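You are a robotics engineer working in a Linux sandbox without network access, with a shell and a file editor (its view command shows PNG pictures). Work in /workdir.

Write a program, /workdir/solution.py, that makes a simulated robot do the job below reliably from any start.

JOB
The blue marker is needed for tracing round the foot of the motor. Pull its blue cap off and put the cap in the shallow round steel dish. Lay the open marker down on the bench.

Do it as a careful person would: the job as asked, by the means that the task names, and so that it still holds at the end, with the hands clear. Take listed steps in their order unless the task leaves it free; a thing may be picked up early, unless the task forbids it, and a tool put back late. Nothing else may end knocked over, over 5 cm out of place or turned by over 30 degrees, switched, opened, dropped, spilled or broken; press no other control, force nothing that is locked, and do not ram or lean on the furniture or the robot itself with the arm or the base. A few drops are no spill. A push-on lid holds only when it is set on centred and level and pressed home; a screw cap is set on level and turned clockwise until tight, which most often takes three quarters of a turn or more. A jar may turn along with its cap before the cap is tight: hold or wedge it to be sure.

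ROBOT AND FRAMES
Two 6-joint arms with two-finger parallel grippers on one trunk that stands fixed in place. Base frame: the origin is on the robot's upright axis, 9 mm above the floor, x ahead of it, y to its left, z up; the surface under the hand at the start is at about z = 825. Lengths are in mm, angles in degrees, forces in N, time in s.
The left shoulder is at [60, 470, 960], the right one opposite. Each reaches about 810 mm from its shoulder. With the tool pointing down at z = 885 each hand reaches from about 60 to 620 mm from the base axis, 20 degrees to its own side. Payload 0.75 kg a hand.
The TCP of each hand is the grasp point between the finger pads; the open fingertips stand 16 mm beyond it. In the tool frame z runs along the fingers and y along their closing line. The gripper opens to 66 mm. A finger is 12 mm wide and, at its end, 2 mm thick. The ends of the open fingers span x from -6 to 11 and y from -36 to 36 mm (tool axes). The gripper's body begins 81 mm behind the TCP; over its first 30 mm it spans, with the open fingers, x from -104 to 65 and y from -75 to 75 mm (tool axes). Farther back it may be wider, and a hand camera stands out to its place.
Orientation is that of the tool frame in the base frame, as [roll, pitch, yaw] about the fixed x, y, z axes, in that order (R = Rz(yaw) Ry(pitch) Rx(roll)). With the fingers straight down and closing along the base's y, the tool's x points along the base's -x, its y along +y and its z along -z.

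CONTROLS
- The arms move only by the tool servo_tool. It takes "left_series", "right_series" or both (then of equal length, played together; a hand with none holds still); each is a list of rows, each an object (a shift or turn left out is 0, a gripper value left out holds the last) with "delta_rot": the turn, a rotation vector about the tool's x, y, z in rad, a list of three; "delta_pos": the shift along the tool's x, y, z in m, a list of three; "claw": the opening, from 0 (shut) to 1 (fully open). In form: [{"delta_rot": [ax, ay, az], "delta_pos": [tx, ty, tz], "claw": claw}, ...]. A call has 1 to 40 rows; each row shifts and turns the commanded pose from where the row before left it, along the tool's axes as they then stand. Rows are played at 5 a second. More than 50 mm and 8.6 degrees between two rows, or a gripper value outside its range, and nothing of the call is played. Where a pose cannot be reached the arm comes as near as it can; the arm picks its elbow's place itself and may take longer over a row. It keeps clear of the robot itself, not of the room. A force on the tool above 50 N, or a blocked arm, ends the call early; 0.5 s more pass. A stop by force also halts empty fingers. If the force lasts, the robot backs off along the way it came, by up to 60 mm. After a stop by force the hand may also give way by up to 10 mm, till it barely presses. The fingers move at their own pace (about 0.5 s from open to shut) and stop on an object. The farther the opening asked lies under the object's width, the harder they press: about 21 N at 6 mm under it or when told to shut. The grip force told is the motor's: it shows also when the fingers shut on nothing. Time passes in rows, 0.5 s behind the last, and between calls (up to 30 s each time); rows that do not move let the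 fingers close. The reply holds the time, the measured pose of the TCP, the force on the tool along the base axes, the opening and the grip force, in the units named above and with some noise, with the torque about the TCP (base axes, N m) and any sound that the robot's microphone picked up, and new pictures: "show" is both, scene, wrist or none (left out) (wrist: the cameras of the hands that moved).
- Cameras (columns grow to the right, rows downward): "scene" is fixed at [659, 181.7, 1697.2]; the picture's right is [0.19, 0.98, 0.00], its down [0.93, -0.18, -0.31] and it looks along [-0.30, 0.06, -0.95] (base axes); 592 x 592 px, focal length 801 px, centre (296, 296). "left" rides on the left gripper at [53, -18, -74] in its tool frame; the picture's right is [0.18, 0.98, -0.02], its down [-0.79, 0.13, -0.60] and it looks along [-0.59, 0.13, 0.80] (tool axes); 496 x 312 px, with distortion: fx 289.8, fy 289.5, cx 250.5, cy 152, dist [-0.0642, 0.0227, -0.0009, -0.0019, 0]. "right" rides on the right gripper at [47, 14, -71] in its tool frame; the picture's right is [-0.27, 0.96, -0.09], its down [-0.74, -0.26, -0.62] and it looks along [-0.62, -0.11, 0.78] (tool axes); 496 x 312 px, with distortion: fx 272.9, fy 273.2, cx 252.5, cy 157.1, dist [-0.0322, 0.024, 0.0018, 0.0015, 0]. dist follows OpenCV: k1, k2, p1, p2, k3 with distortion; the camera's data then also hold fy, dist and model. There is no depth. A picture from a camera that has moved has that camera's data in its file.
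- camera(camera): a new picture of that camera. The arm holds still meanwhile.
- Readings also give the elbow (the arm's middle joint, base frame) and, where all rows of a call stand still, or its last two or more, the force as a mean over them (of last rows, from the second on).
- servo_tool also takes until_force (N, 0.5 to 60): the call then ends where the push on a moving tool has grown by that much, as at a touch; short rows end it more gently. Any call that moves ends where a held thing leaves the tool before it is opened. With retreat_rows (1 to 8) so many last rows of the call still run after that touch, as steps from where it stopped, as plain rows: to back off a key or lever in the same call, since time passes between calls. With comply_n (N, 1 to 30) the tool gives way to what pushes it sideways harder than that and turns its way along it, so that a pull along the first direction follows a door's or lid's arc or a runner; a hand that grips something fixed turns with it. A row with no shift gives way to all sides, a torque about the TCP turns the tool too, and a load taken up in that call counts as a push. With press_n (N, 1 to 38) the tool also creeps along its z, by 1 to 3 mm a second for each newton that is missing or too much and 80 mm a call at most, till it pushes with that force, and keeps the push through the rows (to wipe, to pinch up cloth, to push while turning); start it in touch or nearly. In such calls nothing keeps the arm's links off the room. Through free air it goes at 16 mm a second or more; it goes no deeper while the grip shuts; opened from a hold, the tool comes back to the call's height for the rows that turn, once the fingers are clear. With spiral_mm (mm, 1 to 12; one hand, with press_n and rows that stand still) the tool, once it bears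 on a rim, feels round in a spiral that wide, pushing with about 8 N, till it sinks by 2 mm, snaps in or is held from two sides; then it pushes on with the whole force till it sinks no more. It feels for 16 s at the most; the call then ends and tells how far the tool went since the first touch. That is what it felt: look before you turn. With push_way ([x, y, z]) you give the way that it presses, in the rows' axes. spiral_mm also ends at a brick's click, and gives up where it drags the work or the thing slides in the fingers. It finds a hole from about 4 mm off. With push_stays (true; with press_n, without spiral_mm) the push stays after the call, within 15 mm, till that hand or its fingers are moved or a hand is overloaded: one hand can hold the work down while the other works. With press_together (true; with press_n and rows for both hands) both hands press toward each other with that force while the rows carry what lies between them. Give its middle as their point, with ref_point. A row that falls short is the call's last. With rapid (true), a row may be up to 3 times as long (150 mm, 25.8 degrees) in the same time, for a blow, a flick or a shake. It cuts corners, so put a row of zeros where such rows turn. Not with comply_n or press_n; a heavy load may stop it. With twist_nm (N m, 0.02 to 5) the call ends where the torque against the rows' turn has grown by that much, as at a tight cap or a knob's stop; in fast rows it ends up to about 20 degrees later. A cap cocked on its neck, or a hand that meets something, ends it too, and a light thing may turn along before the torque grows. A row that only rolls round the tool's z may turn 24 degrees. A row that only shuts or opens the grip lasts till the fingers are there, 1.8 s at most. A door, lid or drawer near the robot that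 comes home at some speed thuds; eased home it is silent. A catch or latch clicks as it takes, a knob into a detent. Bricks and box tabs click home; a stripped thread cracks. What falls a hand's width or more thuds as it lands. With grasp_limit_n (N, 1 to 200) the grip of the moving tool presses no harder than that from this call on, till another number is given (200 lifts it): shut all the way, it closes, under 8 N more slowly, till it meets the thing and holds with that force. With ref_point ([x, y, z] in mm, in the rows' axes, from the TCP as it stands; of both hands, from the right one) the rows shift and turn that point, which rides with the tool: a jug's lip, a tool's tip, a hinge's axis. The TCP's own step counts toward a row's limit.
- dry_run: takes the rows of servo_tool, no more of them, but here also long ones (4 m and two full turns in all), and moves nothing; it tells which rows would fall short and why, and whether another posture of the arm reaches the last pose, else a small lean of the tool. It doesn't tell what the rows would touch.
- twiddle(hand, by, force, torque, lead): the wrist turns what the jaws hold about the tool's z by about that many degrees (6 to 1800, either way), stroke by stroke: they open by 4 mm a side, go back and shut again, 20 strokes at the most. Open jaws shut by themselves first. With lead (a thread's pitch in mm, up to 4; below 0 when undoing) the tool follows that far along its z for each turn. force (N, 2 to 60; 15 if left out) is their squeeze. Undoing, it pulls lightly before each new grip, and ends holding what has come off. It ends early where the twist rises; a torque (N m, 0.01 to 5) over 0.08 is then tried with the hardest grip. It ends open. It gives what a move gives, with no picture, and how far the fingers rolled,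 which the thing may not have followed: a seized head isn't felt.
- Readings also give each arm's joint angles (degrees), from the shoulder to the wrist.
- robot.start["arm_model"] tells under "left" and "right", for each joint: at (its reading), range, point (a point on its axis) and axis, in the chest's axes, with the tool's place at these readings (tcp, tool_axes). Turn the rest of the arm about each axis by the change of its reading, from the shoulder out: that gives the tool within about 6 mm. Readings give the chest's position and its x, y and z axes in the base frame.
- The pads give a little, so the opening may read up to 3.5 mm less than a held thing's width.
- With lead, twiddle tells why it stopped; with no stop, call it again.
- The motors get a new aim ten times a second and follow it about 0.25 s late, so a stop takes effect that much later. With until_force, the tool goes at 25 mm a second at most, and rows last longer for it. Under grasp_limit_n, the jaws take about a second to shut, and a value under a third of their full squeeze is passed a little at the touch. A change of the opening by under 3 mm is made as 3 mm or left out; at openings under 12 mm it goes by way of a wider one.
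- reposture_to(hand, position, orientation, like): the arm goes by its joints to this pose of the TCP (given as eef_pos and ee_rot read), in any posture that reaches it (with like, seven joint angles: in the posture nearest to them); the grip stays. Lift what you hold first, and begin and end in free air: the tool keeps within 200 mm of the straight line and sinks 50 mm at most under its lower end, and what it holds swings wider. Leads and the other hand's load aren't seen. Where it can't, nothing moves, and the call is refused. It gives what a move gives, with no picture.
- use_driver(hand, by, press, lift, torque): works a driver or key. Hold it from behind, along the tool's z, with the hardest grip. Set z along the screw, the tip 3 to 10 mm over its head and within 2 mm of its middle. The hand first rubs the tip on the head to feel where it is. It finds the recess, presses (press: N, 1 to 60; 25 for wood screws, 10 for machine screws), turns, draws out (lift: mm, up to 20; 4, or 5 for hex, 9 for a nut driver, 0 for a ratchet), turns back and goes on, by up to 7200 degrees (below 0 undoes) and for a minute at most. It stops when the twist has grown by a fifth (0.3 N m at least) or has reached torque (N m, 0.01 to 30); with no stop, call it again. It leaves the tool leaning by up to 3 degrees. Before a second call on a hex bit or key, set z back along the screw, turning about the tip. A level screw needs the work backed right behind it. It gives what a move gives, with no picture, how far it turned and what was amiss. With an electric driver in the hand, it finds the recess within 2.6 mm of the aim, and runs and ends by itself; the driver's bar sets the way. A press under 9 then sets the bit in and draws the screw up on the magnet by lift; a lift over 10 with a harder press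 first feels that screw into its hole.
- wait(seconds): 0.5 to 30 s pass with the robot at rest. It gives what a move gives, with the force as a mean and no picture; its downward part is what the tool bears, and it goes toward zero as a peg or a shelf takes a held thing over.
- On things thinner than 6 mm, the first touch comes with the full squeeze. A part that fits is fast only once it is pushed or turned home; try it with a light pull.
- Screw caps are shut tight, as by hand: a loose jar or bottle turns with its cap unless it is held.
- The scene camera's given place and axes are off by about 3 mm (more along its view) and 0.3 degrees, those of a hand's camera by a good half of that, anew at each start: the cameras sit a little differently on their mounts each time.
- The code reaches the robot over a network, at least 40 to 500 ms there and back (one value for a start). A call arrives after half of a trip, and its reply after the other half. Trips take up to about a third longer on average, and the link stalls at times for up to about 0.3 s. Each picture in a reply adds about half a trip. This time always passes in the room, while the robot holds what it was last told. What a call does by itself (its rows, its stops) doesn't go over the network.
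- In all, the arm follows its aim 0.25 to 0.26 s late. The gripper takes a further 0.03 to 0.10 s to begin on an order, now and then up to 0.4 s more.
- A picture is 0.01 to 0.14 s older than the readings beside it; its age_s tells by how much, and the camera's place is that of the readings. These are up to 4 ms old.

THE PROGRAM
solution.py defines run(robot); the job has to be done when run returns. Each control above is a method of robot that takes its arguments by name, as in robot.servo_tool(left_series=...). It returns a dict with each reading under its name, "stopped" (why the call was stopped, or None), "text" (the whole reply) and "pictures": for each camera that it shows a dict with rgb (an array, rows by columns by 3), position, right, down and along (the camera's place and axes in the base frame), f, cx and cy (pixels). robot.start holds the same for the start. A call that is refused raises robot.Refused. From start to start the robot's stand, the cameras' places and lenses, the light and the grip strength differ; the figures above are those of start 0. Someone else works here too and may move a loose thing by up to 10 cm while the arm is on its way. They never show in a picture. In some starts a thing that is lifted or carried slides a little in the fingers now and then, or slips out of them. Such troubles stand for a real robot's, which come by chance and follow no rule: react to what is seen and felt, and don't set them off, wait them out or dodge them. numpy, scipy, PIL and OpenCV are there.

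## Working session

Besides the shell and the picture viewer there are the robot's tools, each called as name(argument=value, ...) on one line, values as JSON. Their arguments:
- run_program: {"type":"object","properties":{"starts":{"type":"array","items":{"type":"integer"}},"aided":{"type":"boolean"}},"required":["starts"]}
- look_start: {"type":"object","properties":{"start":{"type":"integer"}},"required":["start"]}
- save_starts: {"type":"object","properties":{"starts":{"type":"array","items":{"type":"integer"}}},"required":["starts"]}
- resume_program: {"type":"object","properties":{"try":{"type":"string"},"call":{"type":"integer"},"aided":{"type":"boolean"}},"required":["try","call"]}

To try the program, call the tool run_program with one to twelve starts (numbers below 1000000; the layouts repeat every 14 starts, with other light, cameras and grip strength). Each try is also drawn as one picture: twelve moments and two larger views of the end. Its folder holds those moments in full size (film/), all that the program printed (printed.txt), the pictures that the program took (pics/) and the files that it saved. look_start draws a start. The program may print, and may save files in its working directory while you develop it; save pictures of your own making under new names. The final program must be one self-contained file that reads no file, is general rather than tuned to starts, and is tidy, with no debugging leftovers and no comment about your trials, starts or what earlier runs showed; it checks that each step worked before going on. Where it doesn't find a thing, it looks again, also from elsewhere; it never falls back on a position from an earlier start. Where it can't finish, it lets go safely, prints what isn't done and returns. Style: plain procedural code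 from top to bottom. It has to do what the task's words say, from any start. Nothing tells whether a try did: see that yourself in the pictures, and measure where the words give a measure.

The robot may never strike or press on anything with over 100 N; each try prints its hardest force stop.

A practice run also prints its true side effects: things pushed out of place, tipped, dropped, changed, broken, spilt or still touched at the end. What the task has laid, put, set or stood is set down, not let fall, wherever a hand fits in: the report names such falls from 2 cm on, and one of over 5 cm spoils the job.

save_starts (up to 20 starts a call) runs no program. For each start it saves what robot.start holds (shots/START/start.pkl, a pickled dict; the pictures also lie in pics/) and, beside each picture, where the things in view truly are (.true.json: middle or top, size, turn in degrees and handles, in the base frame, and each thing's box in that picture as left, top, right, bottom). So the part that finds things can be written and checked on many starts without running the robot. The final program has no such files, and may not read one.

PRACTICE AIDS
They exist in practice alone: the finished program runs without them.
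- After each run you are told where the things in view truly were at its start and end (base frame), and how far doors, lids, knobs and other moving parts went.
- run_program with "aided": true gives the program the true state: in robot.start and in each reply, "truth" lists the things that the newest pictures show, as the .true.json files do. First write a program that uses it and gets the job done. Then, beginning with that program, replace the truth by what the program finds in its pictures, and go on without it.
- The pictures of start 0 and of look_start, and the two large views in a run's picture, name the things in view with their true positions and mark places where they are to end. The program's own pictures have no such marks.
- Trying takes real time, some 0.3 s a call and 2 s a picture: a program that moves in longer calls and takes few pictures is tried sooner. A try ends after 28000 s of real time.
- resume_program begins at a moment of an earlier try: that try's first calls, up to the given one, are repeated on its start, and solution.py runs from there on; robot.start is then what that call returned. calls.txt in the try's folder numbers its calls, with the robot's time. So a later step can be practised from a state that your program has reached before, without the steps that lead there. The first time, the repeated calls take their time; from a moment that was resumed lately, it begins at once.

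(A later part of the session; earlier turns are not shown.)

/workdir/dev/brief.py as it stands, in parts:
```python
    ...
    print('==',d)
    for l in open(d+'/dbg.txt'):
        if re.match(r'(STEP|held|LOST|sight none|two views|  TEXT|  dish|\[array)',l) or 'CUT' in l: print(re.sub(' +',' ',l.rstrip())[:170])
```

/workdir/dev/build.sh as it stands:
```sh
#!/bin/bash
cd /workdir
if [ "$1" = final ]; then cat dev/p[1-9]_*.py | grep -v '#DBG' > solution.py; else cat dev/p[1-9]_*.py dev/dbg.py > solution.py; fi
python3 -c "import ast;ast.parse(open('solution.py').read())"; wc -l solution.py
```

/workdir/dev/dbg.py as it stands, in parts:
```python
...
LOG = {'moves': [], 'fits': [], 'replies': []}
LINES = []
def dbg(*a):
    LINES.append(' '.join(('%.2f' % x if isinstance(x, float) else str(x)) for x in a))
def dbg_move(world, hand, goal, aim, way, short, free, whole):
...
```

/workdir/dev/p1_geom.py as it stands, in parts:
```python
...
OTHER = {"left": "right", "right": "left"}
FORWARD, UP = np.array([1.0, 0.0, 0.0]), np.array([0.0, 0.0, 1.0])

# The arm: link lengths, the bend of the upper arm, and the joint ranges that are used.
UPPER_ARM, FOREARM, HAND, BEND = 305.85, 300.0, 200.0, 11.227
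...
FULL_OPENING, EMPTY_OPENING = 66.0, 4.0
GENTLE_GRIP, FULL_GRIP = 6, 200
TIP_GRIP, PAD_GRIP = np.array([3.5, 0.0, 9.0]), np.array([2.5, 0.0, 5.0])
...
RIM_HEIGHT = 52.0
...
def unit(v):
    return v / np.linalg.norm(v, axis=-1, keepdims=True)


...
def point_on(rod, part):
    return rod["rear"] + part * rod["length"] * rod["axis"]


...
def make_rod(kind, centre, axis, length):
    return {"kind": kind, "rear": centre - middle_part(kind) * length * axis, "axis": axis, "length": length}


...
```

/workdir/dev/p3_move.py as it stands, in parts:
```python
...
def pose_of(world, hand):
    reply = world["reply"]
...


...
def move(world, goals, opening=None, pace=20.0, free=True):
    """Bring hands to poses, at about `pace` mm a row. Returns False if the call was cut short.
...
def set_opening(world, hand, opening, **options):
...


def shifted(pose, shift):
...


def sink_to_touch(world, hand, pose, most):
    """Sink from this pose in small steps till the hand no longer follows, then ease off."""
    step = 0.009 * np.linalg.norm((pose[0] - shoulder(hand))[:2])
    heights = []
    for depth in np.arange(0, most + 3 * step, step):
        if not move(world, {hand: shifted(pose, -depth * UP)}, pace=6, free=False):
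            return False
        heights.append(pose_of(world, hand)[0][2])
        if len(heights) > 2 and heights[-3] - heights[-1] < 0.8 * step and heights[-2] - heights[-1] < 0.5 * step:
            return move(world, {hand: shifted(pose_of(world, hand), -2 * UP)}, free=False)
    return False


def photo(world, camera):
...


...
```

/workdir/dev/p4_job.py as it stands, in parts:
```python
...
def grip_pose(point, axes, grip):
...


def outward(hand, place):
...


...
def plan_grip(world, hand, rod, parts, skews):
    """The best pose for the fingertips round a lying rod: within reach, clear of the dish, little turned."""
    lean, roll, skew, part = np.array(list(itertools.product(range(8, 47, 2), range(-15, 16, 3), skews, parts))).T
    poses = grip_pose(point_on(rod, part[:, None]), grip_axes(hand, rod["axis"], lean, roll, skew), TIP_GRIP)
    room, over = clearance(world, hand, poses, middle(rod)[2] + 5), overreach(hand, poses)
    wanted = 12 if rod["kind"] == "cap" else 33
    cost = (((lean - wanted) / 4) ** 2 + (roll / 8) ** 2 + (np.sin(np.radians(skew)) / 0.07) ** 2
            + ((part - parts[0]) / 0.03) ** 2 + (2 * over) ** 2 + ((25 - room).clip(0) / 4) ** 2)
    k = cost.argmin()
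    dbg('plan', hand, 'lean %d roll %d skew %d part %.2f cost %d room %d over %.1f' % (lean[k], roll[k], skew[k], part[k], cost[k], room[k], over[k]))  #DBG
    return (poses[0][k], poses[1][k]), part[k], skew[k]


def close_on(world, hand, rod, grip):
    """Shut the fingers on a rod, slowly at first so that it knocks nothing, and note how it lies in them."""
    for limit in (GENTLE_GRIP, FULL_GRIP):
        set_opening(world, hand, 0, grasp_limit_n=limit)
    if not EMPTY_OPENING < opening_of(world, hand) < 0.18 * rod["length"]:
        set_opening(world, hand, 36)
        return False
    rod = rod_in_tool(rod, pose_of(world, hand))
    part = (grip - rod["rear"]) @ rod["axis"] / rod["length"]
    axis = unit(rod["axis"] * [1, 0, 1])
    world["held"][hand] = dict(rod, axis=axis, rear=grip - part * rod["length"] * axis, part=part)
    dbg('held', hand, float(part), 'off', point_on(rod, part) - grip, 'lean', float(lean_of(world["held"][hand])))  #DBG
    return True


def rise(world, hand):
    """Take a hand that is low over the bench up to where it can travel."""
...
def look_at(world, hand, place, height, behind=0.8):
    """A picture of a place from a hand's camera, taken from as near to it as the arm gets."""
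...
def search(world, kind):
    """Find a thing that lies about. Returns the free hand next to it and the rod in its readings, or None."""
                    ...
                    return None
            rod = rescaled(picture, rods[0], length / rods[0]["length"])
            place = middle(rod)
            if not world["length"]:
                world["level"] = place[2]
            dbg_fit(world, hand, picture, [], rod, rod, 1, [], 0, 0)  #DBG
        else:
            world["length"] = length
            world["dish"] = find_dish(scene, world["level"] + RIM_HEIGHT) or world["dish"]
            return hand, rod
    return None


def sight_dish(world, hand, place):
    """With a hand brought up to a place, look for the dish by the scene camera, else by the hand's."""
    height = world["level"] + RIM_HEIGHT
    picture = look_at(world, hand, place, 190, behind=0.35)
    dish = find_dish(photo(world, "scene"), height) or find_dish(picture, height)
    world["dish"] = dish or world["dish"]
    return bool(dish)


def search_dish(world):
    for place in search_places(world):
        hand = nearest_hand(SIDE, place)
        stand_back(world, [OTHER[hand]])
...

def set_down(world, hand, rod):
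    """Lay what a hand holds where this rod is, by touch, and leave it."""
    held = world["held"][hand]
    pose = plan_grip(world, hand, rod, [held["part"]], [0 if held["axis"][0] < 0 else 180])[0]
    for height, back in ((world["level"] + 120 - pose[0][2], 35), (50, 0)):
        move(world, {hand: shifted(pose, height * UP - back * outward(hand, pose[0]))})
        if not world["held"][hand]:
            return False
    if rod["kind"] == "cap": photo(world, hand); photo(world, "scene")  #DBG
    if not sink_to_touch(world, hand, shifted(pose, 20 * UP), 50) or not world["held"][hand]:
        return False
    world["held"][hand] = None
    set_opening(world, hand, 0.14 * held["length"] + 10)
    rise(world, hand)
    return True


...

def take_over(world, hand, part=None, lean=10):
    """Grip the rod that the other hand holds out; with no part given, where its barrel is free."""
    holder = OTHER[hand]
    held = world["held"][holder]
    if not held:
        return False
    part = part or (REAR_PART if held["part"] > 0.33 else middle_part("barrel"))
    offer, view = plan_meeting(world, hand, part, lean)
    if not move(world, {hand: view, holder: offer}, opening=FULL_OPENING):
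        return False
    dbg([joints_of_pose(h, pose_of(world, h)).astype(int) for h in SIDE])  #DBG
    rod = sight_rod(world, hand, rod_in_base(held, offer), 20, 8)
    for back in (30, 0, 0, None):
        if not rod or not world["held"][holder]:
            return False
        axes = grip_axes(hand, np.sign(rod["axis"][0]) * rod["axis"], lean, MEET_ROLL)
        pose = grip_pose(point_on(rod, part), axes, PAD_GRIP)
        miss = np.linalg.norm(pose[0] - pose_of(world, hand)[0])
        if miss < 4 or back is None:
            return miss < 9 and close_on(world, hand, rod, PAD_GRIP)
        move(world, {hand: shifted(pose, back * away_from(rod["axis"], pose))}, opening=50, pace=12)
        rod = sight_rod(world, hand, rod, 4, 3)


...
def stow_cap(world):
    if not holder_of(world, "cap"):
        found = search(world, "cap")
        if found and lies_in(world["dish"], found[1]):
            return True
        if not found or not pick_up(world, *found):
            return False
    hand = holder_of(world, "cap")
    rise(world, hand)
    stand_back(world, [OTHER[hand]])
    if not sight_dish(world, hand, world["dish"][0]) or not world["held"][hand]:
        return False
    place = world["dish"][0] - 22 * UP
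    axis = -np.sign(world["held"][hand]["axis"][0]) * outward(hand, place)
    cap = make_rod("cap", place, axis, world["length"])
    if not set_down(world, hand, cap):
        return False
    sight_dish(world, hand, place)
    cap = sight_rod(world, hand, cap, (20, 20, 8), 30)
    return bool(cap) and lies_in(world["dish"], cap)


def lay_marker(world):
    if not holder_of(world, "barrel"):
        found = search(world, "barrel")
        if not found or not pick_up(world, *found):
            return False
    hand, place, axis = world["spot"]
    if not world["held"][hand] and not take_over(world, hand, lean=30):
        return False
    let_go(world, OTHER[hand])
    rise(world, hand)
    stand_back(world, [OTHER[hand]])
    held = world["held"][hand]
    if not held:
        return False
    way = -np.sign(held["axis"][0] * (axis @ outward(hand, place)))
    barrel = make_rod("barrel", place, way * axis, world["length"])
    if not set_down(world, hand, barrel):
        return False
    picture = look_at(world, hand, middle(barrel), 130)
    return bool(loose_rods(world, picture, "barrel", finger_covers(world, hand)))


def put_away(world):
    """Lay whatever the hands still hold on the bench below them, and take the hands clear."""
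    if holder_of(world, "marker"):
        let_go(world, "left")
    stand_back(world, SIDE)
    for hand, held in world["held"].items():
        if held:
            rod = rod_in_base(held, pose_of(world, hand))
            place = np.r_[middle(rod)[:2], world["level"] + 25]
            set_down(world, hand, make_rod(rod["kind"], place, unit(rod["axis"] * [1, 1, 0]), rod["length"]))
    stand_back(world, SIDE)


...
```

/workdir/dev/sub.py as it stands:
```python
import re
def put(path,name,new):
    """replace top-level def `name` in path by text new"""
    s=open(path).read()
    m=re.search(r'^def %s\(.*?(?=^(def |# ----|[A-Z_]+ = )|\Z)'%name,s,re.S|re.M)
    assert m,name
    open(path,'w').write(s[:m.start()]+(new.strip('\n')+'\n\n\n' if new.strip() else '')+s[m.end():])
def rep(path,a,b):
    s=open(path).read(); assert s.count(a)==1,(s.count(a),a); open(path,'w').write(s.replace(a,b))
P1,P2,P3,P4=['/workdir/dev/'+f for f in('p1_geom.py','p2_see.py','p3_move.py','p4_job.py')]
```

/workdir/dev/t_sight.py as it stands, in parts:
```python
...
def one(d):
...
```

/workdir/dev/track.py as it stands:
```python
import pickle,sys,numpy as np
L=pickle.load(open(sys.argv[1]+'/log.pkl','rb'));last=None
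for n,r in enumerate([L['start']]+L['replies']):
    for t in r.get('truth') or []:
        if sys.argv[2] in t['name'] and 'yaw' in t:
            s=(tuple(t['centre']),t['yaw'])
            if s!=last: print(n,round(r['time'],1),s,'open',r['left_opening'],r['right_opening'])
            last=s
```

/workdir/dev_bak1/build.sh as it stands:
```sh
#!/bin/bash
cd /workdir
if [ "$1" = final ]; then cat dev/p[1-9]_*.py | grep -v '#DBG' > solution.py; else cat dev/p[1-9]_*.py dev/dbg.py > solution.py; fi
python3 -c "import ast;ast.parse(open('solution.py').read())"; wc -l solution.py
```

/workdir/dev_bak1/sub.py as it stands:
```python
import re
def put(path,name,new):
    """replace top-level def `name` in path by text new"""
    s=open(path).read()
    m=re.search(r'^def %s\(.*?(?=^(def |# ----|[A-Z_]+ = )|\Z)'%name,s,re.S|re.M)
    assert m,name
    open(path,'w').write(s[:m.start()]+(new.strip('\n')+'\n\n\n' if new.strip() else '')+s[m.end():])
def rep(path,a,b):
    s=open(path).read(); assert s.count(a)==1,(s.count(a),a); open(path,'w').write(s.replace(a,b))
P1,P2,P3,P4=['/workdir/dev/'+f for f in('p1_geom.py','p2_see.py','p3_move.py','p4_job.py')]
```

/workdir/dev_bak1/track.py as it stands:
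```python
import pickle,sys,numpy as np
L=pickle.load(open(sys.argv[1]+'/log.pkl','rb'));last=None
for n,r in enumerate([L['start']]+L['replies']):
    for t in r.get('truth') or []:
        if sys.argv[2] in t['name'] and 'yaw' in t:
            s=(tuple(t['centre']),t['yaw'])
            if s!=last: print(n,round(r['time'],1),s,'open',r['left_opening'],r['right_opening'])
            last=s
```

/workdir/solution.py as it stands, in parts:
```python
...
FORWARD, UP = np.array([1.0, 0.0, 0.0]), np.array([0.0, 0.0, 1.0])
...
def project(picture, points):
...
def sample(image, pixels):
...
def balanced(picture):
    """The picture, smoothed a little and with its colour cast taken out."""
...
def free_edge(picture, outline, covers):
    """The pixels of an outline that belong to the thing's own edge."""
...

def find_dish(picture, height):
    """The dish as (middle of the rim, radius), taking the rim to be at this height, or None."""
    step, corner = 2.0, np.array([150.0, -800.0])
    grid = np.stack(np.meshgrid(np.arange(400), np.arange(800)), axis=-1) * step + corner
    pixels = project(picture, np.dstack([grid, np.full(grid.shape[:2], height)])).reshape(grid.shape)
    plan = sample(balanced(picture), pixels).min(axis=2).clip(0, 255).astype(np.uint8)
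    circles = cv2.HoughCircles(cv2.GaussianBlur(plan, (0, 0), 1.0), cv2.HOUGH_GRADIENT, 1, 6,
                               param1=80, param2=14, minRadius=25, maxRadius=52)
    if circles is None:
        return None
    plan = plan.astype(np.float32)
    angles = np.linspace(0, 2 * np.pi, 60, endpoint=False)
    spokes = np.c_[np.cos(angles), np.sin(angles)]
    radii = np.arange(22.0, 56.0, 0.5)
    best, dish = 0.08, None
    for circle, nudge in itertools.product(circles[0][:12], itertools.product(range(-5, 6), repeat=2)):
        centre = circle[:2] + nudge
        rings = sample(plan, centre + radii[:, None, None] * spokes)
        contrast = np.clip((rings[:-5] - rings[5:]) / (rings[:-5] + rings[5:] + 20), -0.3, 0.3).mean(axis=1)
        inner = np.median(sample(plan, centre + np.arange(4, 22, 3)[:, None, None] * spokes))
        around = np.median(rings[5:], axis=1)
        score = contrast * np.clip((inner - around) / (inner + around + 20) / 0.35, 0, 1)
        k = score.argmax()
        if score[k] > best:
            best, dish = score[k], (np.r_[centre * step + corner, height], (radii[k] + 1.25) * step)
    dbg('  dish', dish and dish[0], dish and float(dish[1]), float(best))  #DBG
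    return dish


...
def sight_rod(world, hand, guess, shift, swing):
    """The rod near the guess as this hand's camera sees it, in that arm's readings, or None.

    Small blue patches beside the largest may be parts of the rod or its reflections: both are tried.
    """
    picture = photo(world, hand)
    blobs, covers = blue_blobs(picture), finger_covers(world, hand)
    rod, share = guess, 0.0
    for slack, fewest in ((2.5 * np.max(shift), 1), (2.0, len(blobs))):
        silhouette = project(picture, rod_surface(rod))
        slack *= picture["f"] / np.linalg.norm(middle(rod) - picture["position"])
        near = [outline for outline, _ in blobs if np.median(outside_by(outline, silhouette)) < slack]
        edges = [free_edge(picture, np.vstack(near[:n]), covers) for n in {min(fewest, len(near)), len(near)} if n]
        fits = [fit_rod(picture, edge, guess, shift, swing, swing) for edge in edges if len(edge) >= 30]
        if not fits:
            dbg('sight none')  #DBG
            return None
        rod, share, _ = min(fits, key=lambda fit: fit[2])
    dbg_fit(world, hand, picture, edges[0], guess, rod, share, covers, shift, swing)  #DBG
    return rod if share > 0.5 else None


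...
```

```bash
cd /workdir/dev && python3 - <<'E'
from sub import *
put(P2,'find_dish','''
def bright_discs(picture, image, height):
    """The best circles on a level plane that are bright inside, as (middle, radius, share of the edge seen)."""
    step = 2.0
    x, y = np.meshgrid(np.arange(150, 950, step), np.arange(-800, 800, step))
    pixels = project(picture, np.dstack([x, y, np.full(x.shape, height)])).reshape(*x.shape, 2)
    in_view = ((pixels > 0) & (pixels < image.shape[::-1])).all(axis=2)
    slopes = np.array(np.gradient(cv2.GaussianBlur(sample(image, pixels), (0, 0), 0.8)))
    slopes *= in_view / np.sqrt((slopes ** 2).sum(axis=0) + 0.015 ** 2)
    offsets = np.mgrid[-54:55, -54:55] * step
    distance = np.hypot(*offsets).clip(1)
    radii, shares = np.arange(50, 104, step), []
    for radius in radii:
        ring = (1 - np.abs(distance - radius) / 2.4).clip(0)
        kernels = -offsets / distance * ring / ring.sum()
        shares.append(sum(cv2.filter2D(slope, -1, kernel) for slope, kernel in zip(slopes, kernels)))
    best, radius = np.max(shares, axis=0).ravel(), radii[np.argmax(shares, axis=0)].ravel()
    peaks = np.flatnonzero(best == cv2.dilate(best.reshape(x.shape), np.ones((5, 5))).ravel())
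    return [(np.array([x.flat[k], y.flat[k], height]), radius[k], best[k]) for k in peaks[np.argsort(-best[peaks])[:20]]]


def find_dish(picture, height, before=None):
    """The dish as (middle of the rim, radius), taking the rim to be at this height, or None.

    It is round, paler than what lies about it, and its turned floor shows a two-lobed sheen.
    """
    image = np.log(balanced(picture) + 15).astype(np.float32)
    angles = np.linspace(0, 2 * np.pi, 48, endpoint=False)
    spokes = np.c_[np.cos(angles), np.sin(angles), np.zeros(48)]

    def rings(centre, radii):
        return sample(image, project(picture, centre + radii[:, None, None] * spokes).reshape(-1, 48, 2))

    best, dish = 0.55, None
    for centre, radius, share in bright_discs(picture, image.min(axis=2), height):
        if before and np.linalg.norm(centre - before[0]) > 160:
            continue
        floor = np.median(rings(centre - 30 * UP, radius * np.linspace(0.3, 0.6, 7)).min(axis=2), axis=0)
        paler = np.median(floor) - np.median(rings(centre, radius * np.linspace(1.08, 1.3, 4))[..., 0])
        sheen = np.abs(np.fft.rfft(floor)[2]) / 24
        score = share * min(1, paler / 0.3) * min(1, 0.6 + sheen / 0.3) * min(1, radius / 66)
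        ALL.append((centre, radius, share, paler, sheen, score))  #DBG
        if score > best:
            best, dish = score, (centre, radius)
    dbg('  dish', dish and dish[0], dish and float(dish[1]), float(best))  #DBG
    return dish
''')
rep(P3,'''        edges = [free_edge(picture, np.vstack(near[:n]), covers) for n in {min(fewest, len(near)), len(near)} if n]
        fits''','''        groups = [near, near[:1]] if doubtful and len(near) > 1 else [near]
        edges = [free_edge(picture, np.vstack(group), covers) for group in groups if group]
        fits''')
rep(P3,"for slack, fewest in ((2.5 * np.max(shift), 1), (2.0, len(blobs))):","for slack, doubtful in ((2.5 * np.max(shift), True), (2.0, False)):")
rep(P3,"rod, share, _ = min(fits, key=lambda fit: fit[2])","rod, share, _ = fits[0] if fits[0][2] < fits[-1][2] + 5 else fits[-1]")
rep('/workdir/dev/dbg.py','LINES = []\n','LINES = []\nALL = []\n')
E
cd ..; bash dev/build.sh; cat > dev/t_dish.py <<'E'
import pickle,sys,time
sys.path.insert(0,'/workdir')
import solution as S
from solution import *
def one(e):
    S.ALL.clear();t=time.time();d=find_dish(e['pic'],e['level']+52);c=np.array(e['dish']['centre'][:2])
    A=[(np.linalg.norm(a[0][:2]-c),a[1]-e['dish']['size'][0]/2,*a[2:]) for a in S.ALL];z=(0,)*6
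    top=lambda lo,hi:max([a for a in A if lo<=a[0]<hi]+[z],key=lambda a:a[-1])
    return e['name'],e['when'],top(0,30),top(30,160),top(160,9999),time.time()-t
from multiprocessing import Pool
cv2.setNumThreads(1)
R=Pool(2).map(one,pickle.load(open('/tmp/dishset.pkl','rb')))
f=lambda a:'%3d %3d %.2f %5.2f %.2f =%.2f'%a
def show(t,G):
    print(t)
    for r in G[:5]: print('%-15s %-5s'%r[:2],' | '.join(map(f,r[2:5])))
V=[r for r in R if r[1]!='hover']
show('weakest',sorted(V,key=lambda r:r[2][-1]));show('furthest off',sorted(V,key=lambda r:-r[2][0]))
show('near false',sorted(R,key=lambda r:-r[3][-1]));show('far false',sorted(R,key=lambda r:-r[4][-1]))
show('margin',sorted(V,key=lambda r:r[2][-1]-max(r[3][-1],r[4][-1])));print(max(r[5] for r in R))
E
python3 dev/t_dish.py
```

```text
968 solution.py
weakest
s11             start  12  -3 0.60  0.63 0.19 =0.60 |  36 -31 0.47  0.29 0.03 =0.24 | 447 -11 0.49  0.41 0.28 =0.49
010_start4#59   run     8  -7 0.69  0.49 0.16 =0.69 | 141 -13 0.51  0.05 0.06 =0.07 | 397  -7 0.56  0.58 0.10 =0.53
010_start2#56   run     5   1 0.71  0.53 0.32 =0.71 | 153 -15 0.61  0.59 0.03 =0.40 | 301 -13 0.47  0.38 0.04 =0.33
010_start2#39   run     5   1 0.71  0.55 0.31 =0.71 | 137  -3 0.48  0.34 0.08 =0.42 | 310 -19 0.49  0.76 0.15 =0.42
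010_start2#38   run     5   1 0.71  0.55 0.31 =0.71 | 134  -7 0.50  0.25 0.09 =0.37 | 310 -19 0.48  0.76 0.15 =0.41
furthest off
012_start9#1    run    12   1 0.96  0.69 0.27 =0.96 |   0   0 0.00  0.00 0.00 =0.00 | 384  11 0.55  0.35 0.24 =0.55
s11             start  12  -3 0.60  0.63 0.19 =0.60 |  36 -31 0.47  0.29 0.03 =0.24 | 447 -11 0.49  0.41 0.28 =0.49
012_start9#52   run    12   3 0.92  0.48 0.18 =0.92 |   0   0 0.00  0.00 0.00 =0.00 | 380 -18 0.77  0.33 0.06 =0.53
012_start9#39   run    11   3 0.95  0.67 0.31 =0.95 |   0   0 0.00  0.00 0.00 =0.00 | 373 -18 0.76  0.34 0.06 =0.51
s45             start  11 -13 0.96  0.81 0.14 =0.96 |  54 -23 0.57  0.75 0.11 =0.48 | 277  -3 0.55  0.26 0.09 =0.44
near false
011_start1#53   run     3   1 0.93  0.76 0.19 =0.93 | 104   3 0.52  0.42 0.18 =0.52 | 264 -13 0.51  0.26 0.03 =0.26
012_start11#55  run     7   0 0.91  0.74 0.22 =0.91 |  40  16 0.51  0.83 0.13 =0.51 | 450  -9 0.50  0.47 0.29 =0.50
012_start11#44  hover   5   0 0.70  0.29 0.12 =0.67 | 123 -21 0.57  0.29 0.17 =0.51 | 450  -9 0.51  0.46 0.29 =0.51
010_start2#43   hover  17 -11 0.71  0.70 0.11 =0.66 | 137  -1 0.49  1.04 0.14 =0.49 | 303 -15 0.50  0.65 0.01 =0.29
s3              start   2   1 0.92  0.76 0.06 =0.75 |  61 -21 0.54  0.66 0.12 =0.49 | 448 -13 0.94  0.29 0.02 =0.59
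far false
s3              start   2   1 0.92  0.76 0.06 =0.75 |  61 -21 0.54  0.66 0.12 =0.49 | 448 -13 0.94  0.29 0.02 =0.59
011_start3#38   run     7   3 0.92  0.80 0.09 =0.84 |  64 -21 0.51  0.67 0.12 =0.47 | 448 -13 0.94  0.29 0.01 =0.59
011_start3#42   hover   5   1 0.64  0.42 0.27 =0.64 | 153 -11 0.53  0.18 0.03 =0.23 | 448 -13 0.94  0.28 0.01 =0.58
s65             start   5   1 0.95  0.75 0.19 =0.95 |   0   0 0.00  0.00 0.00 =0.00 | 287  -6 0.58  0.75 0.14 =0.58
011_start3#50   run     7   3 0.93  0.80 0.12 =0.93 | 149 -15 0.54  0.24 0.04 =0.32 | 447 -13 0.94  0.28 0.01 =0.57
margin
s11             start  12  -3 0.60  0.63 0.19 =0.60 |  36 -31 0.47  0.29 0.03 =0.24 | 447 -11 0.49  0.41 0.28 =0.49
s3              start   2   1 0.92  0.76 0.06 =0.75 |  61 -21 0.54  0.66 0.12 =0.49 | 448 -13 0.94  0.29 0.02 =0.59
010_start4#59   run     8  -7 0.69  0.49 0.16 =0.69 | 141 -13 0.51  0.05 0.06 =0.07 | 397  -7 0.56  0.58 0.10 =0.53
011_start3#1    run     9   3 0.91  0.75 0.06 =0.72 | 153 -11 0.53  0.25 0.05 =0.34 | 448 -13 0.94  0.28 0.01 =0.56
010_start4#39   run     2   1 0.77  0.49 0.11 =0.74 |  54 -23 0.55  0.53 0.17 =0.41 | 428   5 0.59  0.50 0.08 =0.52
0.9620134830474854
```

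```bash
cd /workdir/dev && python3 - <<'E'
from sub import *
put(P2,'bright_discs','''
def bright_discs(picture, image, height):
    """The best circles on a level plane that are bright inside, as (middle, radius, share of the edge seen)."""
    step, corner = 2.0, np.array([150.0, -800.0])
    grid = np.dstack(np.meshgrid(np.arange(400), np.arange(800)))
    pixels = project(picture, np.dstack([corner + step * grid, np.full(grid.shape[:2], height)])).reshape(grid.shape)
    in_view = ((pixels > 0) & (pixels < image.shape[::-1])).all(axis=2)
    slopes = np.array(np.gradient(cv2.GaussianBlur(sample(image, pixels), (0, 0), 0.8))[::-1])
    slopes *= in_view / np.sqrt((slopes ** 2).sum(axis=0) + 0.015 ** 2)
    offsets = np.mgrid[-54:55, -54:55][::-1]
    distance = np.hypot(*offsets).clip(1)
    radii, votes = np.arange(25, 52), []
    for radius in radii:
        ring = (1.2 - np.abs(distance - radius)).clip(0)
        kernels = -offsets / distance * ring / ring.sum()
        votes.append(sum(cv2.filter2D(slope, -1, kernel) for slope, kernel in zip(slopes, kernels)))
    best = np.max(votes, axis=0)
    peaks = (best == cv2.dilate(best, np.ones((5, 5)))) & (best > 0.5)
    discs = []
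    for centre, radius in zip(grid[peaks], radii[np.argmax(votes, axis=0)[peaks]]):
        edge = centre + (radius + np.array([-1, 0, 1]))[:, None, None] * SPOKES[:, :2]
        inward = -(sample(np.dstack(slopes), edge) * SPOKES[:, :2]).sum(axis=2)
        discs.append((np.r_[corner + step * centre, height], step * radius, np.mean(inward.max(axis=0).clip(0) ** 6)))
    return discs
''')
put(P2,'find_dish','''
def find_dish(picture, height, before=None):
    """The dish as (middle of the rim, radius), taking the rim to be at this height, or None.

    It is round, paler than what lies about it, and its turned floor shows a two-lobed sheen.
    """
    image = np.log(balanced(picture) + 15).astype(np.float32)

    def rings(centre, radii):
        return sample(image, project(picture, centre + radii[:, None, None] * SPOKES).reshape(len(radii), -1, 2))

    best, dish = 0.45, None
    for centre, radius, share in bright_discs(picture, image.min(axis=2), height):
        if before and np.linalg.norm(centre - before[0]) > 160:
            continue
        floor = np.median(rings(centre - 30 * UP, radius * np.linspace(0.3, 0.6, 7)).min(axis=2), axis=0)
        paler = np.median(floor) - np.median(rings(centre, radius * np.linspace(1.08, 1.3, 4))[..., 0])
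        sheen = 4 * np.abs(np.fft.rfft(floor)[2]) / len(floor)
        score = share * min(1, paler / 0.25, (paler + sheen) / 0.75) * min(1, radius / 66)
        ALL.append((centre, radius, share, paler, sheen, score))  #DBG
        if score > best:
            best, dish = score, (centre, radius)
    dbg('  dish', dish and dish[0], dish and float(dish[1]), float(best))  #DBG
    return dish
''')
rep(P1,'''FORWARD, UP = np.array([1.0, 0.0, 0.0]), np.array([0.0, 0.0, 1.0])
''','''FORWARD, UP = np.array([1.0, 0.0, 0.0]), np.array([0.0, 0.0, 1.0])
SPOKES = np.array([[np.cos(angle), np.sin(angle), 0] for angle in np.radians(np.arange(0, 360, 5))])
''')
E
cd ..; bash dev/build.sh; python3 dev/t_dish.py
```

```text
972 solution.py
weakest
s11             start  12  -3 0.57  0.66 0.39 =0.57 | 142 -13 0.27  0.04 0.21 =0.05 | 454 -17 0.47  0.47 0.12 =0.36
010_start4#59   run     8  -7 0.70  0.48 0.31 =0.70 | 150  -7 0.28  0.12 0.15 =0.10 | 382   3 0.39  0.76 0.10 =0.39
010_start4#39   run     7  -7 0.70  0.48 0.26 =0.70 |  34 -21 0.33  0.51 0.10 =0.21 | 383   3 0.38  0.77 0.10 =0.38
010_start4#40   run     7  -7 0.70  0.48 0.26 =0.70 |  34 -21 0.33  0.51 0.10 =0.21 | 383   3 0.39  0.76 0.10 =0.39
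010_start2#38   run     5   1 0.71  0.61 0.63 =0.71 | 134  -7 0.36  0.25 0.17 =0.20 | 277 -25 0.22  0.24 0.06 =0.07
furthest off
012_start9#1    run    12   1 0.87  0.69 0.54 =0.87 |  32   0 0.26  0.71 0.09 =0.26 | 384  11 0.40  0.36 0.47 =0.40
s11             start  12  -3 0.57  0.66 0.39 =0.57 | 142 -13 0.27  0.04 0.21 =0.05 | 454 -17 0.47  0.47 0.12 =0.36
012_start9#52   run    12   3 0.86  0.51 0.36 =0.86 | 146 -24 0.38  0.35 0.17 =0.20 | 390  11 0.41  0.37 0.48 =0.41
012_start9#39   run    11   3 0.88  0.66 0.62 =0.88 |   0   0 0.00  0.00 0.00 =0.00 | 384  11 0.40  0.37 0.48 =0.40
s45             start  11 -13 0.87  0.81 0.28 =0.87 |  31  19 0.40  0.84 0.39 =0.40 | 553 -21 0.40  0.48 0.08 =0.27
near false
011_start1#53   run     3   1 0.90  0.75 0.38 =0.90 | 104   3 0.42  0.41 0.35 =0.42 | 264 -13 0.20  0.25 0.06 =0.07
010_start2#56   run     5   1 0.72  0.60 0.64 =0.72 | 153 -15 0.46  0.66 0.07 =0.40 |   0   0 0.00  0.00 0.00 =0.00
010_start2#43   hover  17 -11 0.60  0.72 0.21 =0.58 | 151 -15 0.44  1.01 0.39 =0.40 | 303 -15 0.37  0.65 0.03 =0.30
s45             start  11 -13 0.87  0.81 0.28 =0.87 |  31  19 0.40  0.84 0.39 =0.40 | 553 -21 0.40  0.48 0.08 =0.27
s20             start   9   2 0.95  0.69 0.70 =0.95 |  49 -34 0.52  0.62 0.15 =0.39 | 288 -24 0.32  0.53 0.24 =0.30
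far false
s37             start   3   1 0.93  0.86 0.15 =0.93 |   0   0 0.00  0.00 0.00 =0.00 | 348 -18 0.57  0.59 0.18 =0.48
s93             start   9   1 0.91  0.81 0.10 =0.91 |   0   0 0.00  0.00 0.00 =0.00 | 347 -24 0.59  0.63 0.47 =0.45
s79             start   9   1 0.97  0.71 0.44 =0.97 | 138 -16 0.31  0.34 0.23 =0.21 | 371  -8 0.55  0.43 0.18 =0.45
s107            start   3   1 0.96  0.85 0.47 =0.96 |   0   0 0.00  0.00 0.00 =0.00 | 357   0 0.44  0.37 0.58 =0.44
012_start11#1   run     7   0 0.93  0.72 0.39 =0.93 | 146 -11 0.28  0.03 0.19 =0.03 | 450  -9 0.42  0.41 0.57 =0.42
margin
s11             start  12  -3 0.57  0.66 0.39 =0.57 | 142 -13 0.27  0.04 0.21 =0.05 | 454 -17 0.47  0.47 0.12 =0.36
010_start4#59   run     8  -7 0.70  0.48 0.31 =0.70 | 150  -7 0.28  0.12 0.15 =0.10 | 382   3 0.39  0.76 0.10 =0.39
010_start4#40   run     7  -7 0.70  0.48 0.26 =0.70 |  34 -21 0.33  0.51 0.10 =0.21 | 383   3 0.39  0.76 0.10 =0.39
010_start4#39   run     7  -7 0.70  0.48 0.26 =0.70 |  34 -21 0.33  0.51 0.10 =0.21 | 383   3 0.38  0.77 0.10 =0.38
010_start2#56   run     5   1 0.72  0.60 0.64 =0.72 | 153 -15 0.46  0.66 0.07 =0.40 |   0   0 0.00  0.00 0.00 =0.00
0.9570960998535156
```

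```bash
cd /workdir/dev && python3 - <<'E'
from sub import *
rep(P2,'best, dish = 0.45, None','best, dish = 0.52, None')
put(P4,'sight_dish','''
def sight_dish(world, hand, place):
    """Look for the dish about a place, by the scene camera and by a hand's, from near and from farther back."""
    height = world["level"] + RIM_HEIGHT
    for behind in (0.4, 1.1):
        picture = look_at(world, hand, place, 190, behind)
        dish = find_dish(photo(world, "scene"), height, world["dish"]) or find_dish(picture, height, world["dish"])
        if dish:
            world["dish"] = dish
            return True
    return False
''')
put(P4,'set_down','''
def hover_over(world, hand, rod):
    """Bring what a hand holds to just above this rod. Returns the pose for setting it down there."""
    held = world["held"][hand]
    pose = plan_grip(world, hand, rod, [held["part"]], [0 if held["axis"][0] < 0 else 180])[0]
    for height, back in ((world["level"] + 120 - pose[0][2], 35), (50, 0)):
        if world["held"][hand]:
            move(world, {hand: shifted(pose, height * UP - back * outward(hand, pose[0]))})
    return pose


def set_down(world, hand, pose):
    """Lower what a hand holds till it touches, and leave it there."""
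    if not world["held"][hand] or not sink_to_touch(world, hand, shifted(pose, 20 * UP), 50):
        return False
    world["held"][hand] = None
    set_opening(world, hand, 0.14 * world["length"] + 10)
    rise(world, hand)
    return True
''')
rep(P4,'''    if not set_down(world, hand, cap):
        return False
''','''    pose = hover_over(world, hand, cap)
    dish = find_dish(photo(world, "scene"), world["dish"][0][2], world["dish"])
    if dish and np.linalg.norm(dish[0] - world["dish"][0]) > 30:
        world["dish"] = dish
        return False
    if not set_down(world, hand, pose):
        return False
''')
rep(P4,"    if not set_down(world, hand, barrel):","    if not set_down(world, hand, hover_over(world, hand, barrel)):")
rep(P4,'''            set_down(world, hand, make_rod(rod["kind"], place, unit(rod["axis"] * [1, 1, 0]), rod["length"]))
''','''            rod = make_rod(rod["kind"], place, unit(rod["axis"] * [1, 1, 0]), rod["length"])
            set_down(world, hand, hover_over(world, hand, rod))
''')
rep(P4,'find_dish(scene, world["level"] + RIM_HEIGHT) or','find_dish(scene, world["level"] + RIM_HEIGHT, world["dish"]) or')
E
cd ..; bash dev/build.sh; python3 dev/t_sight.py runs/012_start12 runs/012_start9
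```

```text
984 solution.py
runs/012_start12 9 marker [ -4.5 -10.8 -27.7] 13.8
```

run_program(starts=[13,12,21], aided=true)

```text
start 13: the program ran to its end; ended at 174 s after 84 calls; force stops 0; side effects: none; picture: runs/013_start13/film.png
truly, at the start (base frame, mm): blue marker middle [600.0, 54.0, 804.0], turned 105.0 degrees; steel parts dish middle [406.0, 20.0, 832.0], turned -80.0 degrees; yellow pliers middle [582.0, 124.0, 803.0], turned -145.0 degrees; thin drill bit middle [557.0, 301.0, 815.0], turned 95.0 degrees; wide-head screw middle [544.0, 334.0, 816.0], turned 147.0 degrees; pliers handle middle [581.0, 98.0, 803.0], turned to 0.0 degrees (shut 0.0, open 32.0); spray can cap middle [669.0, 124.0, 905.0], turned -164.0 degrees; spray button middle [669.0, 124.0, 911.0], slid to -0.0 (shut 0.0, open 3.0); cutting oil can middle [669.0, 124.0, 849.0], turned -164.0 degrees; slim screw middle [609.0, 349.0, 815.0], turned -159.0 degrees; marker cap middle [647.0, 66.0, 804.0], turned 105.0 degrees; drill battery middle [694.0, 250.0, 848.0], turned -138.0 degrees
truly, at the end (base frame, mm): blue marker middle [602.0, 46.0, 804.0], turned -82.0 degrees; wide-head screw middle [544.0, 334.0, 816.0], turned 147.0 degrees; thin drill bit middle [557.0, 301.0, 815.0], turned 95.0 degrees; marker cap middle [407.0, 26.0, 833.0], turned 39.0 degrees; measuring jug middle [659.0, -265.0, 865.0], turned 153.0 degrees; steel parts dish middle [406.0, 20.0, 832.0], turned -80.0 degrees
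truly, parts that move: pliers handle turns from 0 (shut) to 32 (open) degrees: 0 at the start, 0 to 0 on the way, 0 at the end; spray button slides from 0 (shut) to 3 (open) mm: -0 at the start, -0 to -0 on the way, -0 at the end; drill trigger slides from 0 (shut) to 7 (open) mm: -0 at the start, -0 to -0 on the way, -0 at the end; drill torque collar turns from 0 (shut) to 300 (open) degrees: 120 at the start, 120 to 120 on the way, 120 at the end; drill chuck turns from 0 (shut) to 1440 (open) degrees: 1172.4 at the start, 1172.4 to 1172.4 on the way, 1172.4 at the end; drill battery release key turns from 0 (shut) to 12 (open) degrees: -0 at the start, -0 to -0 on the way, -0 at the end
Done.

start 12: the program ran to its end; ended at 169 s after 84 calls; force stops 0; side effects: none; picture: runs/013_start12/film.png
truly, at the start (base frame, mm): blue marker middle [616.0, 41.0, 790.0], turned 105.0 degrees; steel parts dish middle [423.0, 15.0, 819.0], turned -82.0 degrees; yellow pliers middle [598.0, 109.0, 789.0], turned -145.0 degrees; pliers handle middle [597.0, 85.0, 789.0], turned to 0.0 degrees (shut 0.0, open 32.0); thin drill bit middle [572.0, 288.0, 801.0], turned 95.0 degrees; wide-head screw middle [559.0, 320.0, 803.0], turned 147.0 degrees; spray can cap middle [712.0, 102.0, 892.0], turned -148.0 degrees; spray button middle [712.0, 102.0, 897.0], slid to -0.0 (shut 0.0, open 3.0); marker cap middle [663.0, 53.0, 790.0], turned 105.0 degrees; slim screw middle [625.0, 336.0, 801.0], turned -159.0 degrees
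truly, at the end (base frame, mm): blue marker middle [623.0, 39.0, 790.0], turned 95.0 degrees
truly, parts that move: pliers handle turns from 0 (shut) to 32 (open) degrees: 0 at the start, 0 to 0 on the way, 0 at the end; spray button slides from 0 (shut) to 3 (open) mm: -0 at the start, -0 to -0 on the way, -0 at the end; drill trigger slides from 0 (shut) to 8 (open) mm: -0 at the start, -0 to -0 on the way, -0 at the end; drill torque collar turns from 0 (shut) to 300 (open) degrees: 120 at the start, 120 to 120 on the way, 120 at the end; drill battery release key turns from 0 (shut) to 12 (open) degrees: -0 at the start, -0 to -0 on the way, -0 at the end; drill chuck turns from 0 (shut) to 1440 (open) degrees: 1172.4 at the start, 1172.4 to 1172.4 on the way, 1172.4 at the end
Done.

start 21: the program ran to its end; ended at 142 s after 86 calls; force stops 0; side effects: none; picture: runs/013_start21/film.png
truly, at the start (base frame, mm): blue marker middle [607.0, -36.0, 803.0], turned 104.0 degrees; steel parts dish middle [410.0, -65.0, 832.0], turned -91.0 degrees; wide-head screw middle [554.0, 244.0, 815.0], turned 146.0 degrees; thin drill bit middle [567.0, 212.0, 814.0], turned 94.0 degrees; yellow pliers middle [590.0, 34.0, 802.0], turned -146.0 degrees; short screw middle [554.0, 343.0, 815.0], turned -43.0 degrees; pliers handle middle [588.0, 8.0, 802.0], turned to 0.0 degrees (shut 0.0, open 32.0); slim screw middle [620.0, 259.0, 814.0], turned -160.0 degrees; spray can cap middle [705.0, 52.0, 904.0], turned -151.0 degrees; spray button middle [705.0, 52.0, 910.0], slid to -0.0 (shut 0.0, open 3.0); grey motor lead middle [667.0, 357.0, 918.0]; taped splice middle [603.0, 397.0, 854.0], turned 153.0 degrees; drill battery middle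 [703.0, 159.0, 847.0], turned -139.0 degrees; measuring jug middle [627.0, -373.0, 865.0], turned 163.0 degrees; cutting oil can middle [705.0, 52.0, 848.0], turned -151.0 degrees
truly, at the end (base frame, mm): blue marker middle [612.0, -32.0, 803.0], turned 108.0 degrees; taped splice middle [603.0, 397.0, 854.0], turned 153.0 degrees; wide-head screw middle [554.0, 244.0, 815.0], turned 146.0 degrees; measuring jug middle [627.0, -373.0, 865.0], turned 163.0 degrees; marker cap middle [409.0, -68.0, 833.0], turned 143.0 degrees; thin drill bit middle [567.0, 212.0, 814.0], turned 94.0 degrees; steel parts dish middle [409.0, -64.0, 832.0], turned -91.0 degrees; slim screw middle [620.0, 259.0, 814.0], turned -160.0 degrees
truly, parts that move: pliers handle turns from 0 (shut) to 32 (open) degrees: 0 at the start, 0 to 0 on the way, 0 at the end; spray button slides from 0 (shut) to 3 (open) mm: -0 at the start, -0 to -0 on the way, -0 at the end; drill battery release key turns from 0 (shut) to 12 (open) degrees: -0 at the start, -0 to -0 on the way, -0 at the end; drill trigger slides from 0 (shut) to 7 (open) mm: -0 at the start, -0 to -0 on the way, -0 at the end; motor fan turns from 0 (shut) to 360 (open) degrees: -0 at the start, -0 to -0 on the way, -0 at the end; black turntable top turns from 0 (shut) to 360 (open) degrees: -0 at the start, -0 to -0 on the way, -0 at the end; drill torque collar turns from 0 (shut) to 300 (open) degrees: 120 at the start, 120 to 120 on the way, 120 at the end
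Done.
```

```bash
cd /workdir && cat > dev/part.py <<'E'
"""print the log between patterns, compactly: part.py dir from to [nth]"""
import sys,re
d,a,b=sys.argv[1:4];nth=int(sys.argv[4]) if len(sys.argv)>4 else 0
L=open(d+'/dbg.txt').read().split('\n');i=[k for k,l in enumerate(L) if re.search(a,l)][nth]
for k,l in enumerate(L[i:]):
    l=re.sub(r' lag \[[^\]]*\]| tool \[.*','',l);l=re.sub(r' +',' ',l).replace('[ ','[').replace(' ]',']')
    if 'truth' in l and len(sys.argv)<6: l=re.sub(r'( cap| dish) \[[^/]*/\d+','',l)
    print(l[:200])
    if k and re.search(b,l): break
E
python3 dev/part.py runs/013_start12 '^plan' '^held'; python3 dev/part.py runs/013_start13 '^plan' '^held' 2;  python3 dev/part.py runs/013_start13 '^plan' 'loose' -1; for s in 13 12; do python3 dev/track.py runs/013_start$s pliers; done
```

```text
plan left lean 42 roll 15 skew 12 part 0.53 cost 66 room 3 over 2.3
#7 t16 l [602.8 64.4 895.5] err [0.6 -0.3 -0.8] F [-16 18 2] op 65.90 
#8 t18 l [618.9 52.4 843.5] err [-1.5 -0. -0.5] F [-18 16 5] op 65.90 
 fit#9 l marker [627. 37. 789.] moved [-4.2 -3.4 2.3] head 15.2 dip 0.5 share 1.00
plan left lean 42 roll 15 skew 12 part 0.53 cost 47 room 4 over 1.1
#10 t20 l [627. 40.1 819.7] err [-1.9 -0.8 -1.1] F [-21 20 4] op 33.80 
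 fit#11 l marker [628. 38.5 788.] moved [1. 1.5 -1.] head 15.5 dip 1.9 share 1.00
plan left lean 40 roll 15 skew 12 part 0.53 cost 46 room 5 over 1.4
#12 t23 l [628. 41.6 804.9] err [-0.2 -2. 1.9] F [-22 20 5] op 33.80 
#13 t24 l [628. 41.6 798.5] err [0.7 -2.4 8.2] F [-14 11 9] op 33.80 
#14 t26 l [628. 41.6 792.1] err [2.4 -4.1 14.6] F [-10 8 12] op 34.20 
 truth rker [616 40 790] 105/90
#15 t28 l [630.4 37.5 804.7] err [1.6 -1.1 2.2] F [5 -6 4] op 33.80 
 fit#16 l marker [628.1 38.4 788.9] moved [0.2 -0.1 0.9] head 15.2 dip 1.6 share 1.00
 truth rker [618 36 790] 98/90
opening t31.0 left 0 15.10 6.10 [632.2 37.2 806.1] [3. -3. 5.] None
 truth rker [618 38 791] 95/90
opening t32.4 left 0 14.00 30.50 [632.4 37.7 806.5] [-9. 9. 5.] None
held left 0.56 off [5.5 7.2 4.5] lean 38.50
plan left lean 30 roll 15 skew 4 part 0.53 cost 12 room 14 over 0.0
#12 t23 l [612.8 58. 819.1] err [-1.6 0.5 1.2] F [9 -11 13] op 35.10 
#13 t25 l [612.8 58. 812.9] err [0.5 -2.6 8.1] F [-24 20 10] op 34.60 
#14 t26 l [612.8 58. 806.7] err [0.4 -2.8 14.] F [-8 4 16] op 34.60 
#15 t28 l [613.2 55.2 818.7] err [-0.2 0. 2.1] F [-6 4 10] op 34.30 
 fit#16 l marker [611.4 55.4 802.3] moved [0.1 0.4 0.4] head 15.3 dip 0.8 share 1.00
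opening t35.0 left 0 26.30 3.70 [612.7 58.4 819.6] [8. -10. 14.] None
 truth rker [601 53 804] 102/90
opening t36.5 left 0 14.30 23.90 [613.7 57.4 819.1] [-21. 18. 7.] None
held left 0.54 off [3.7 3.2 6.] lean 29.96
plan left lean 32 roll 15 skew 0 part 0.47 cost 11 room 13 over 0.0
 truth rker [574 78 917] 99/92
#71 t146 l [586.5 78.4 920.7] err [-1.1 -0.9 -2.6] F [-18 17 -2] op 12.50 
 truth rker [600 57 867] 98/92
#72 t148 l [614.6 57.5 869.1] err [-2.4 -1.5 -1.9] F [-24 21 -1] op 12.50 
 truth rker [601 60 832] 99/92
#73 t150 l [614.6 57.5 839.1] err [-1.9 1.7 -6.8] F [6 -6 4] op 12.50 
 truth rker [603 58 831] 99/92
#74 t152 l [614.6 57.5 832.9] err [0.2 0.1 -0.7] F [-17 14 3] op 12.50 
 truth rker [601 59 820] 99/92
#75 t153 l [614.6 57.5 826.6] err [-2.5 0.4 -5.9] F [-18 18 2] op 12.50 
 truth rker [603 57 819] 99/92
#76 t155 l [614.6 57.5 820.4] err [0.1 -1.6 -1.] F [6 -6 2] op 12.50 
 truth rker [603 57 817] 99/91
#77 t157 l [614.6 57.5 814.2] err [-0. -1.5 3.8] F [12 -14 11] op 12.50 
#78 t158 l [614.6 56. 816.] err [-0.1 0. 2.] F [-13 11 9] op 12.50 
 truth rker [603 44 804] -83/90
opening t160.4 left 27.29 26.80 0.10 [614. 52.7 820.3] [18. -17. 1.] None
 truth rker [602 46 804] -82/90
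#80 t163 l [609.2 56.3 865.7] err [-0.9 2.5 -1.] F [24 -22 -4] op 27.60 
#81 t165 l [576.3 82.8 925.7] err [1.2 -0.6 0.3] F [19 -16 -2] op 27.60 
#82 t169 l [532.6 116.9 930.7] err [1.9 -0.5 0.9] F [-16 10 -3] op 65.50 
 loose barrel [([610.0, 41.0, 801.0], 124, [1.0, 0.9])]
0 0.0 ((582.0, 124.0, 803.0), -145.0) open 66.0 66.0
0 0.0 ((598.0, 109.0, 789.0), -145.0) open 65.9 65.9
```

```bash
cd /workdir/dev && python3 - <<'E'
from sub import *
rep(P3,'shifted(pose_of(world, hand), -2 * UP)','shifted(pose_of(world, hand), 1.2 * UP)')
rep(P4,'/ 0.07) ** 2','/ 0.09) ** 2')
rep(P1,'GENTLE_GRIP, FULL_GRIP = 6, 200','GENTLE_GRIP, FULL_GRIP = 7, 100')
rep(P4,'def take_over(world, hand, part=None, lean=10):','def take_over(world, hand, part=None, lean=10, grip=PAD_GRIP):')
rep(P4,'''        pose = grip_pose(point_on(rod, part), axes, PAD_GRIP)
        miss''','''        pose = grip_pose(point_on(rod, part), axes, grip)
        miss''')
rep(P4,'close_on(world, hand, rod, PAD_GRIP)','close_on(world, hand, rod, grip)')
rep(P4,'take_over(world, hand, lean=30)','take_over(world, hand, lean=30, grip=TIP_GRIP)')
E
cd ..; bash dev/build.sh; cat > dev/sum.py <<'E'
"""one compact block per run: anomalies only"""
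import sys,re,pickle,numpy as np
for d in sys.argv[1:]:
    T=open(d+'/dbg.txt').read().split('\n');out=[]
    steps=[l.split()[1][:4] for l in T if l.startswith('STEP')]
    ops=[l.split()[4]+'/'+l.split()[5] for l in T if re.match(r'opening t\S+ \w+ 0 ',l)]
    ops=' '.join(re.sub(r'(\.\d)0',r'\1',o) for o in ops)
    plans=[l.split() for l in T if l.startswith('plan')]
    dish=[l.split()[-1] if 'None' not in l else '-' for l in T if l.startswith('  dish')]
    print(d[5:],','.join(steps),'| pick',plans[2][1][0],*plans[2][3:8:2] if len(plans)>2 else '','|',ops,'| dish',*dish)
    for l in T:
        s=re.sub(' +',' ',l)
        if re.match(r'LOST|sight none',l) or 'CUT' in l or (l.startswith('  TEXT') and l!="  TEXT ['heard: pop']"): print('    ',s[:200])
        m=re.match(r' fit#(\d+).*moved \[([^\]]*)\].*share (\S+)',s)
        if m and (np.abs(np.fromstring(m[2],sep=' ')).max()>24 or float(m[3])<.85): print('    ',s[:110])
        m=re.match(r'held.*off \[([^\]]*)\]',s)
        if m and np.abs(np.fromstring(m[1],sep=' ')).max()>8: print('    ',s[:110])
E
```

```text
984 solution.py
```

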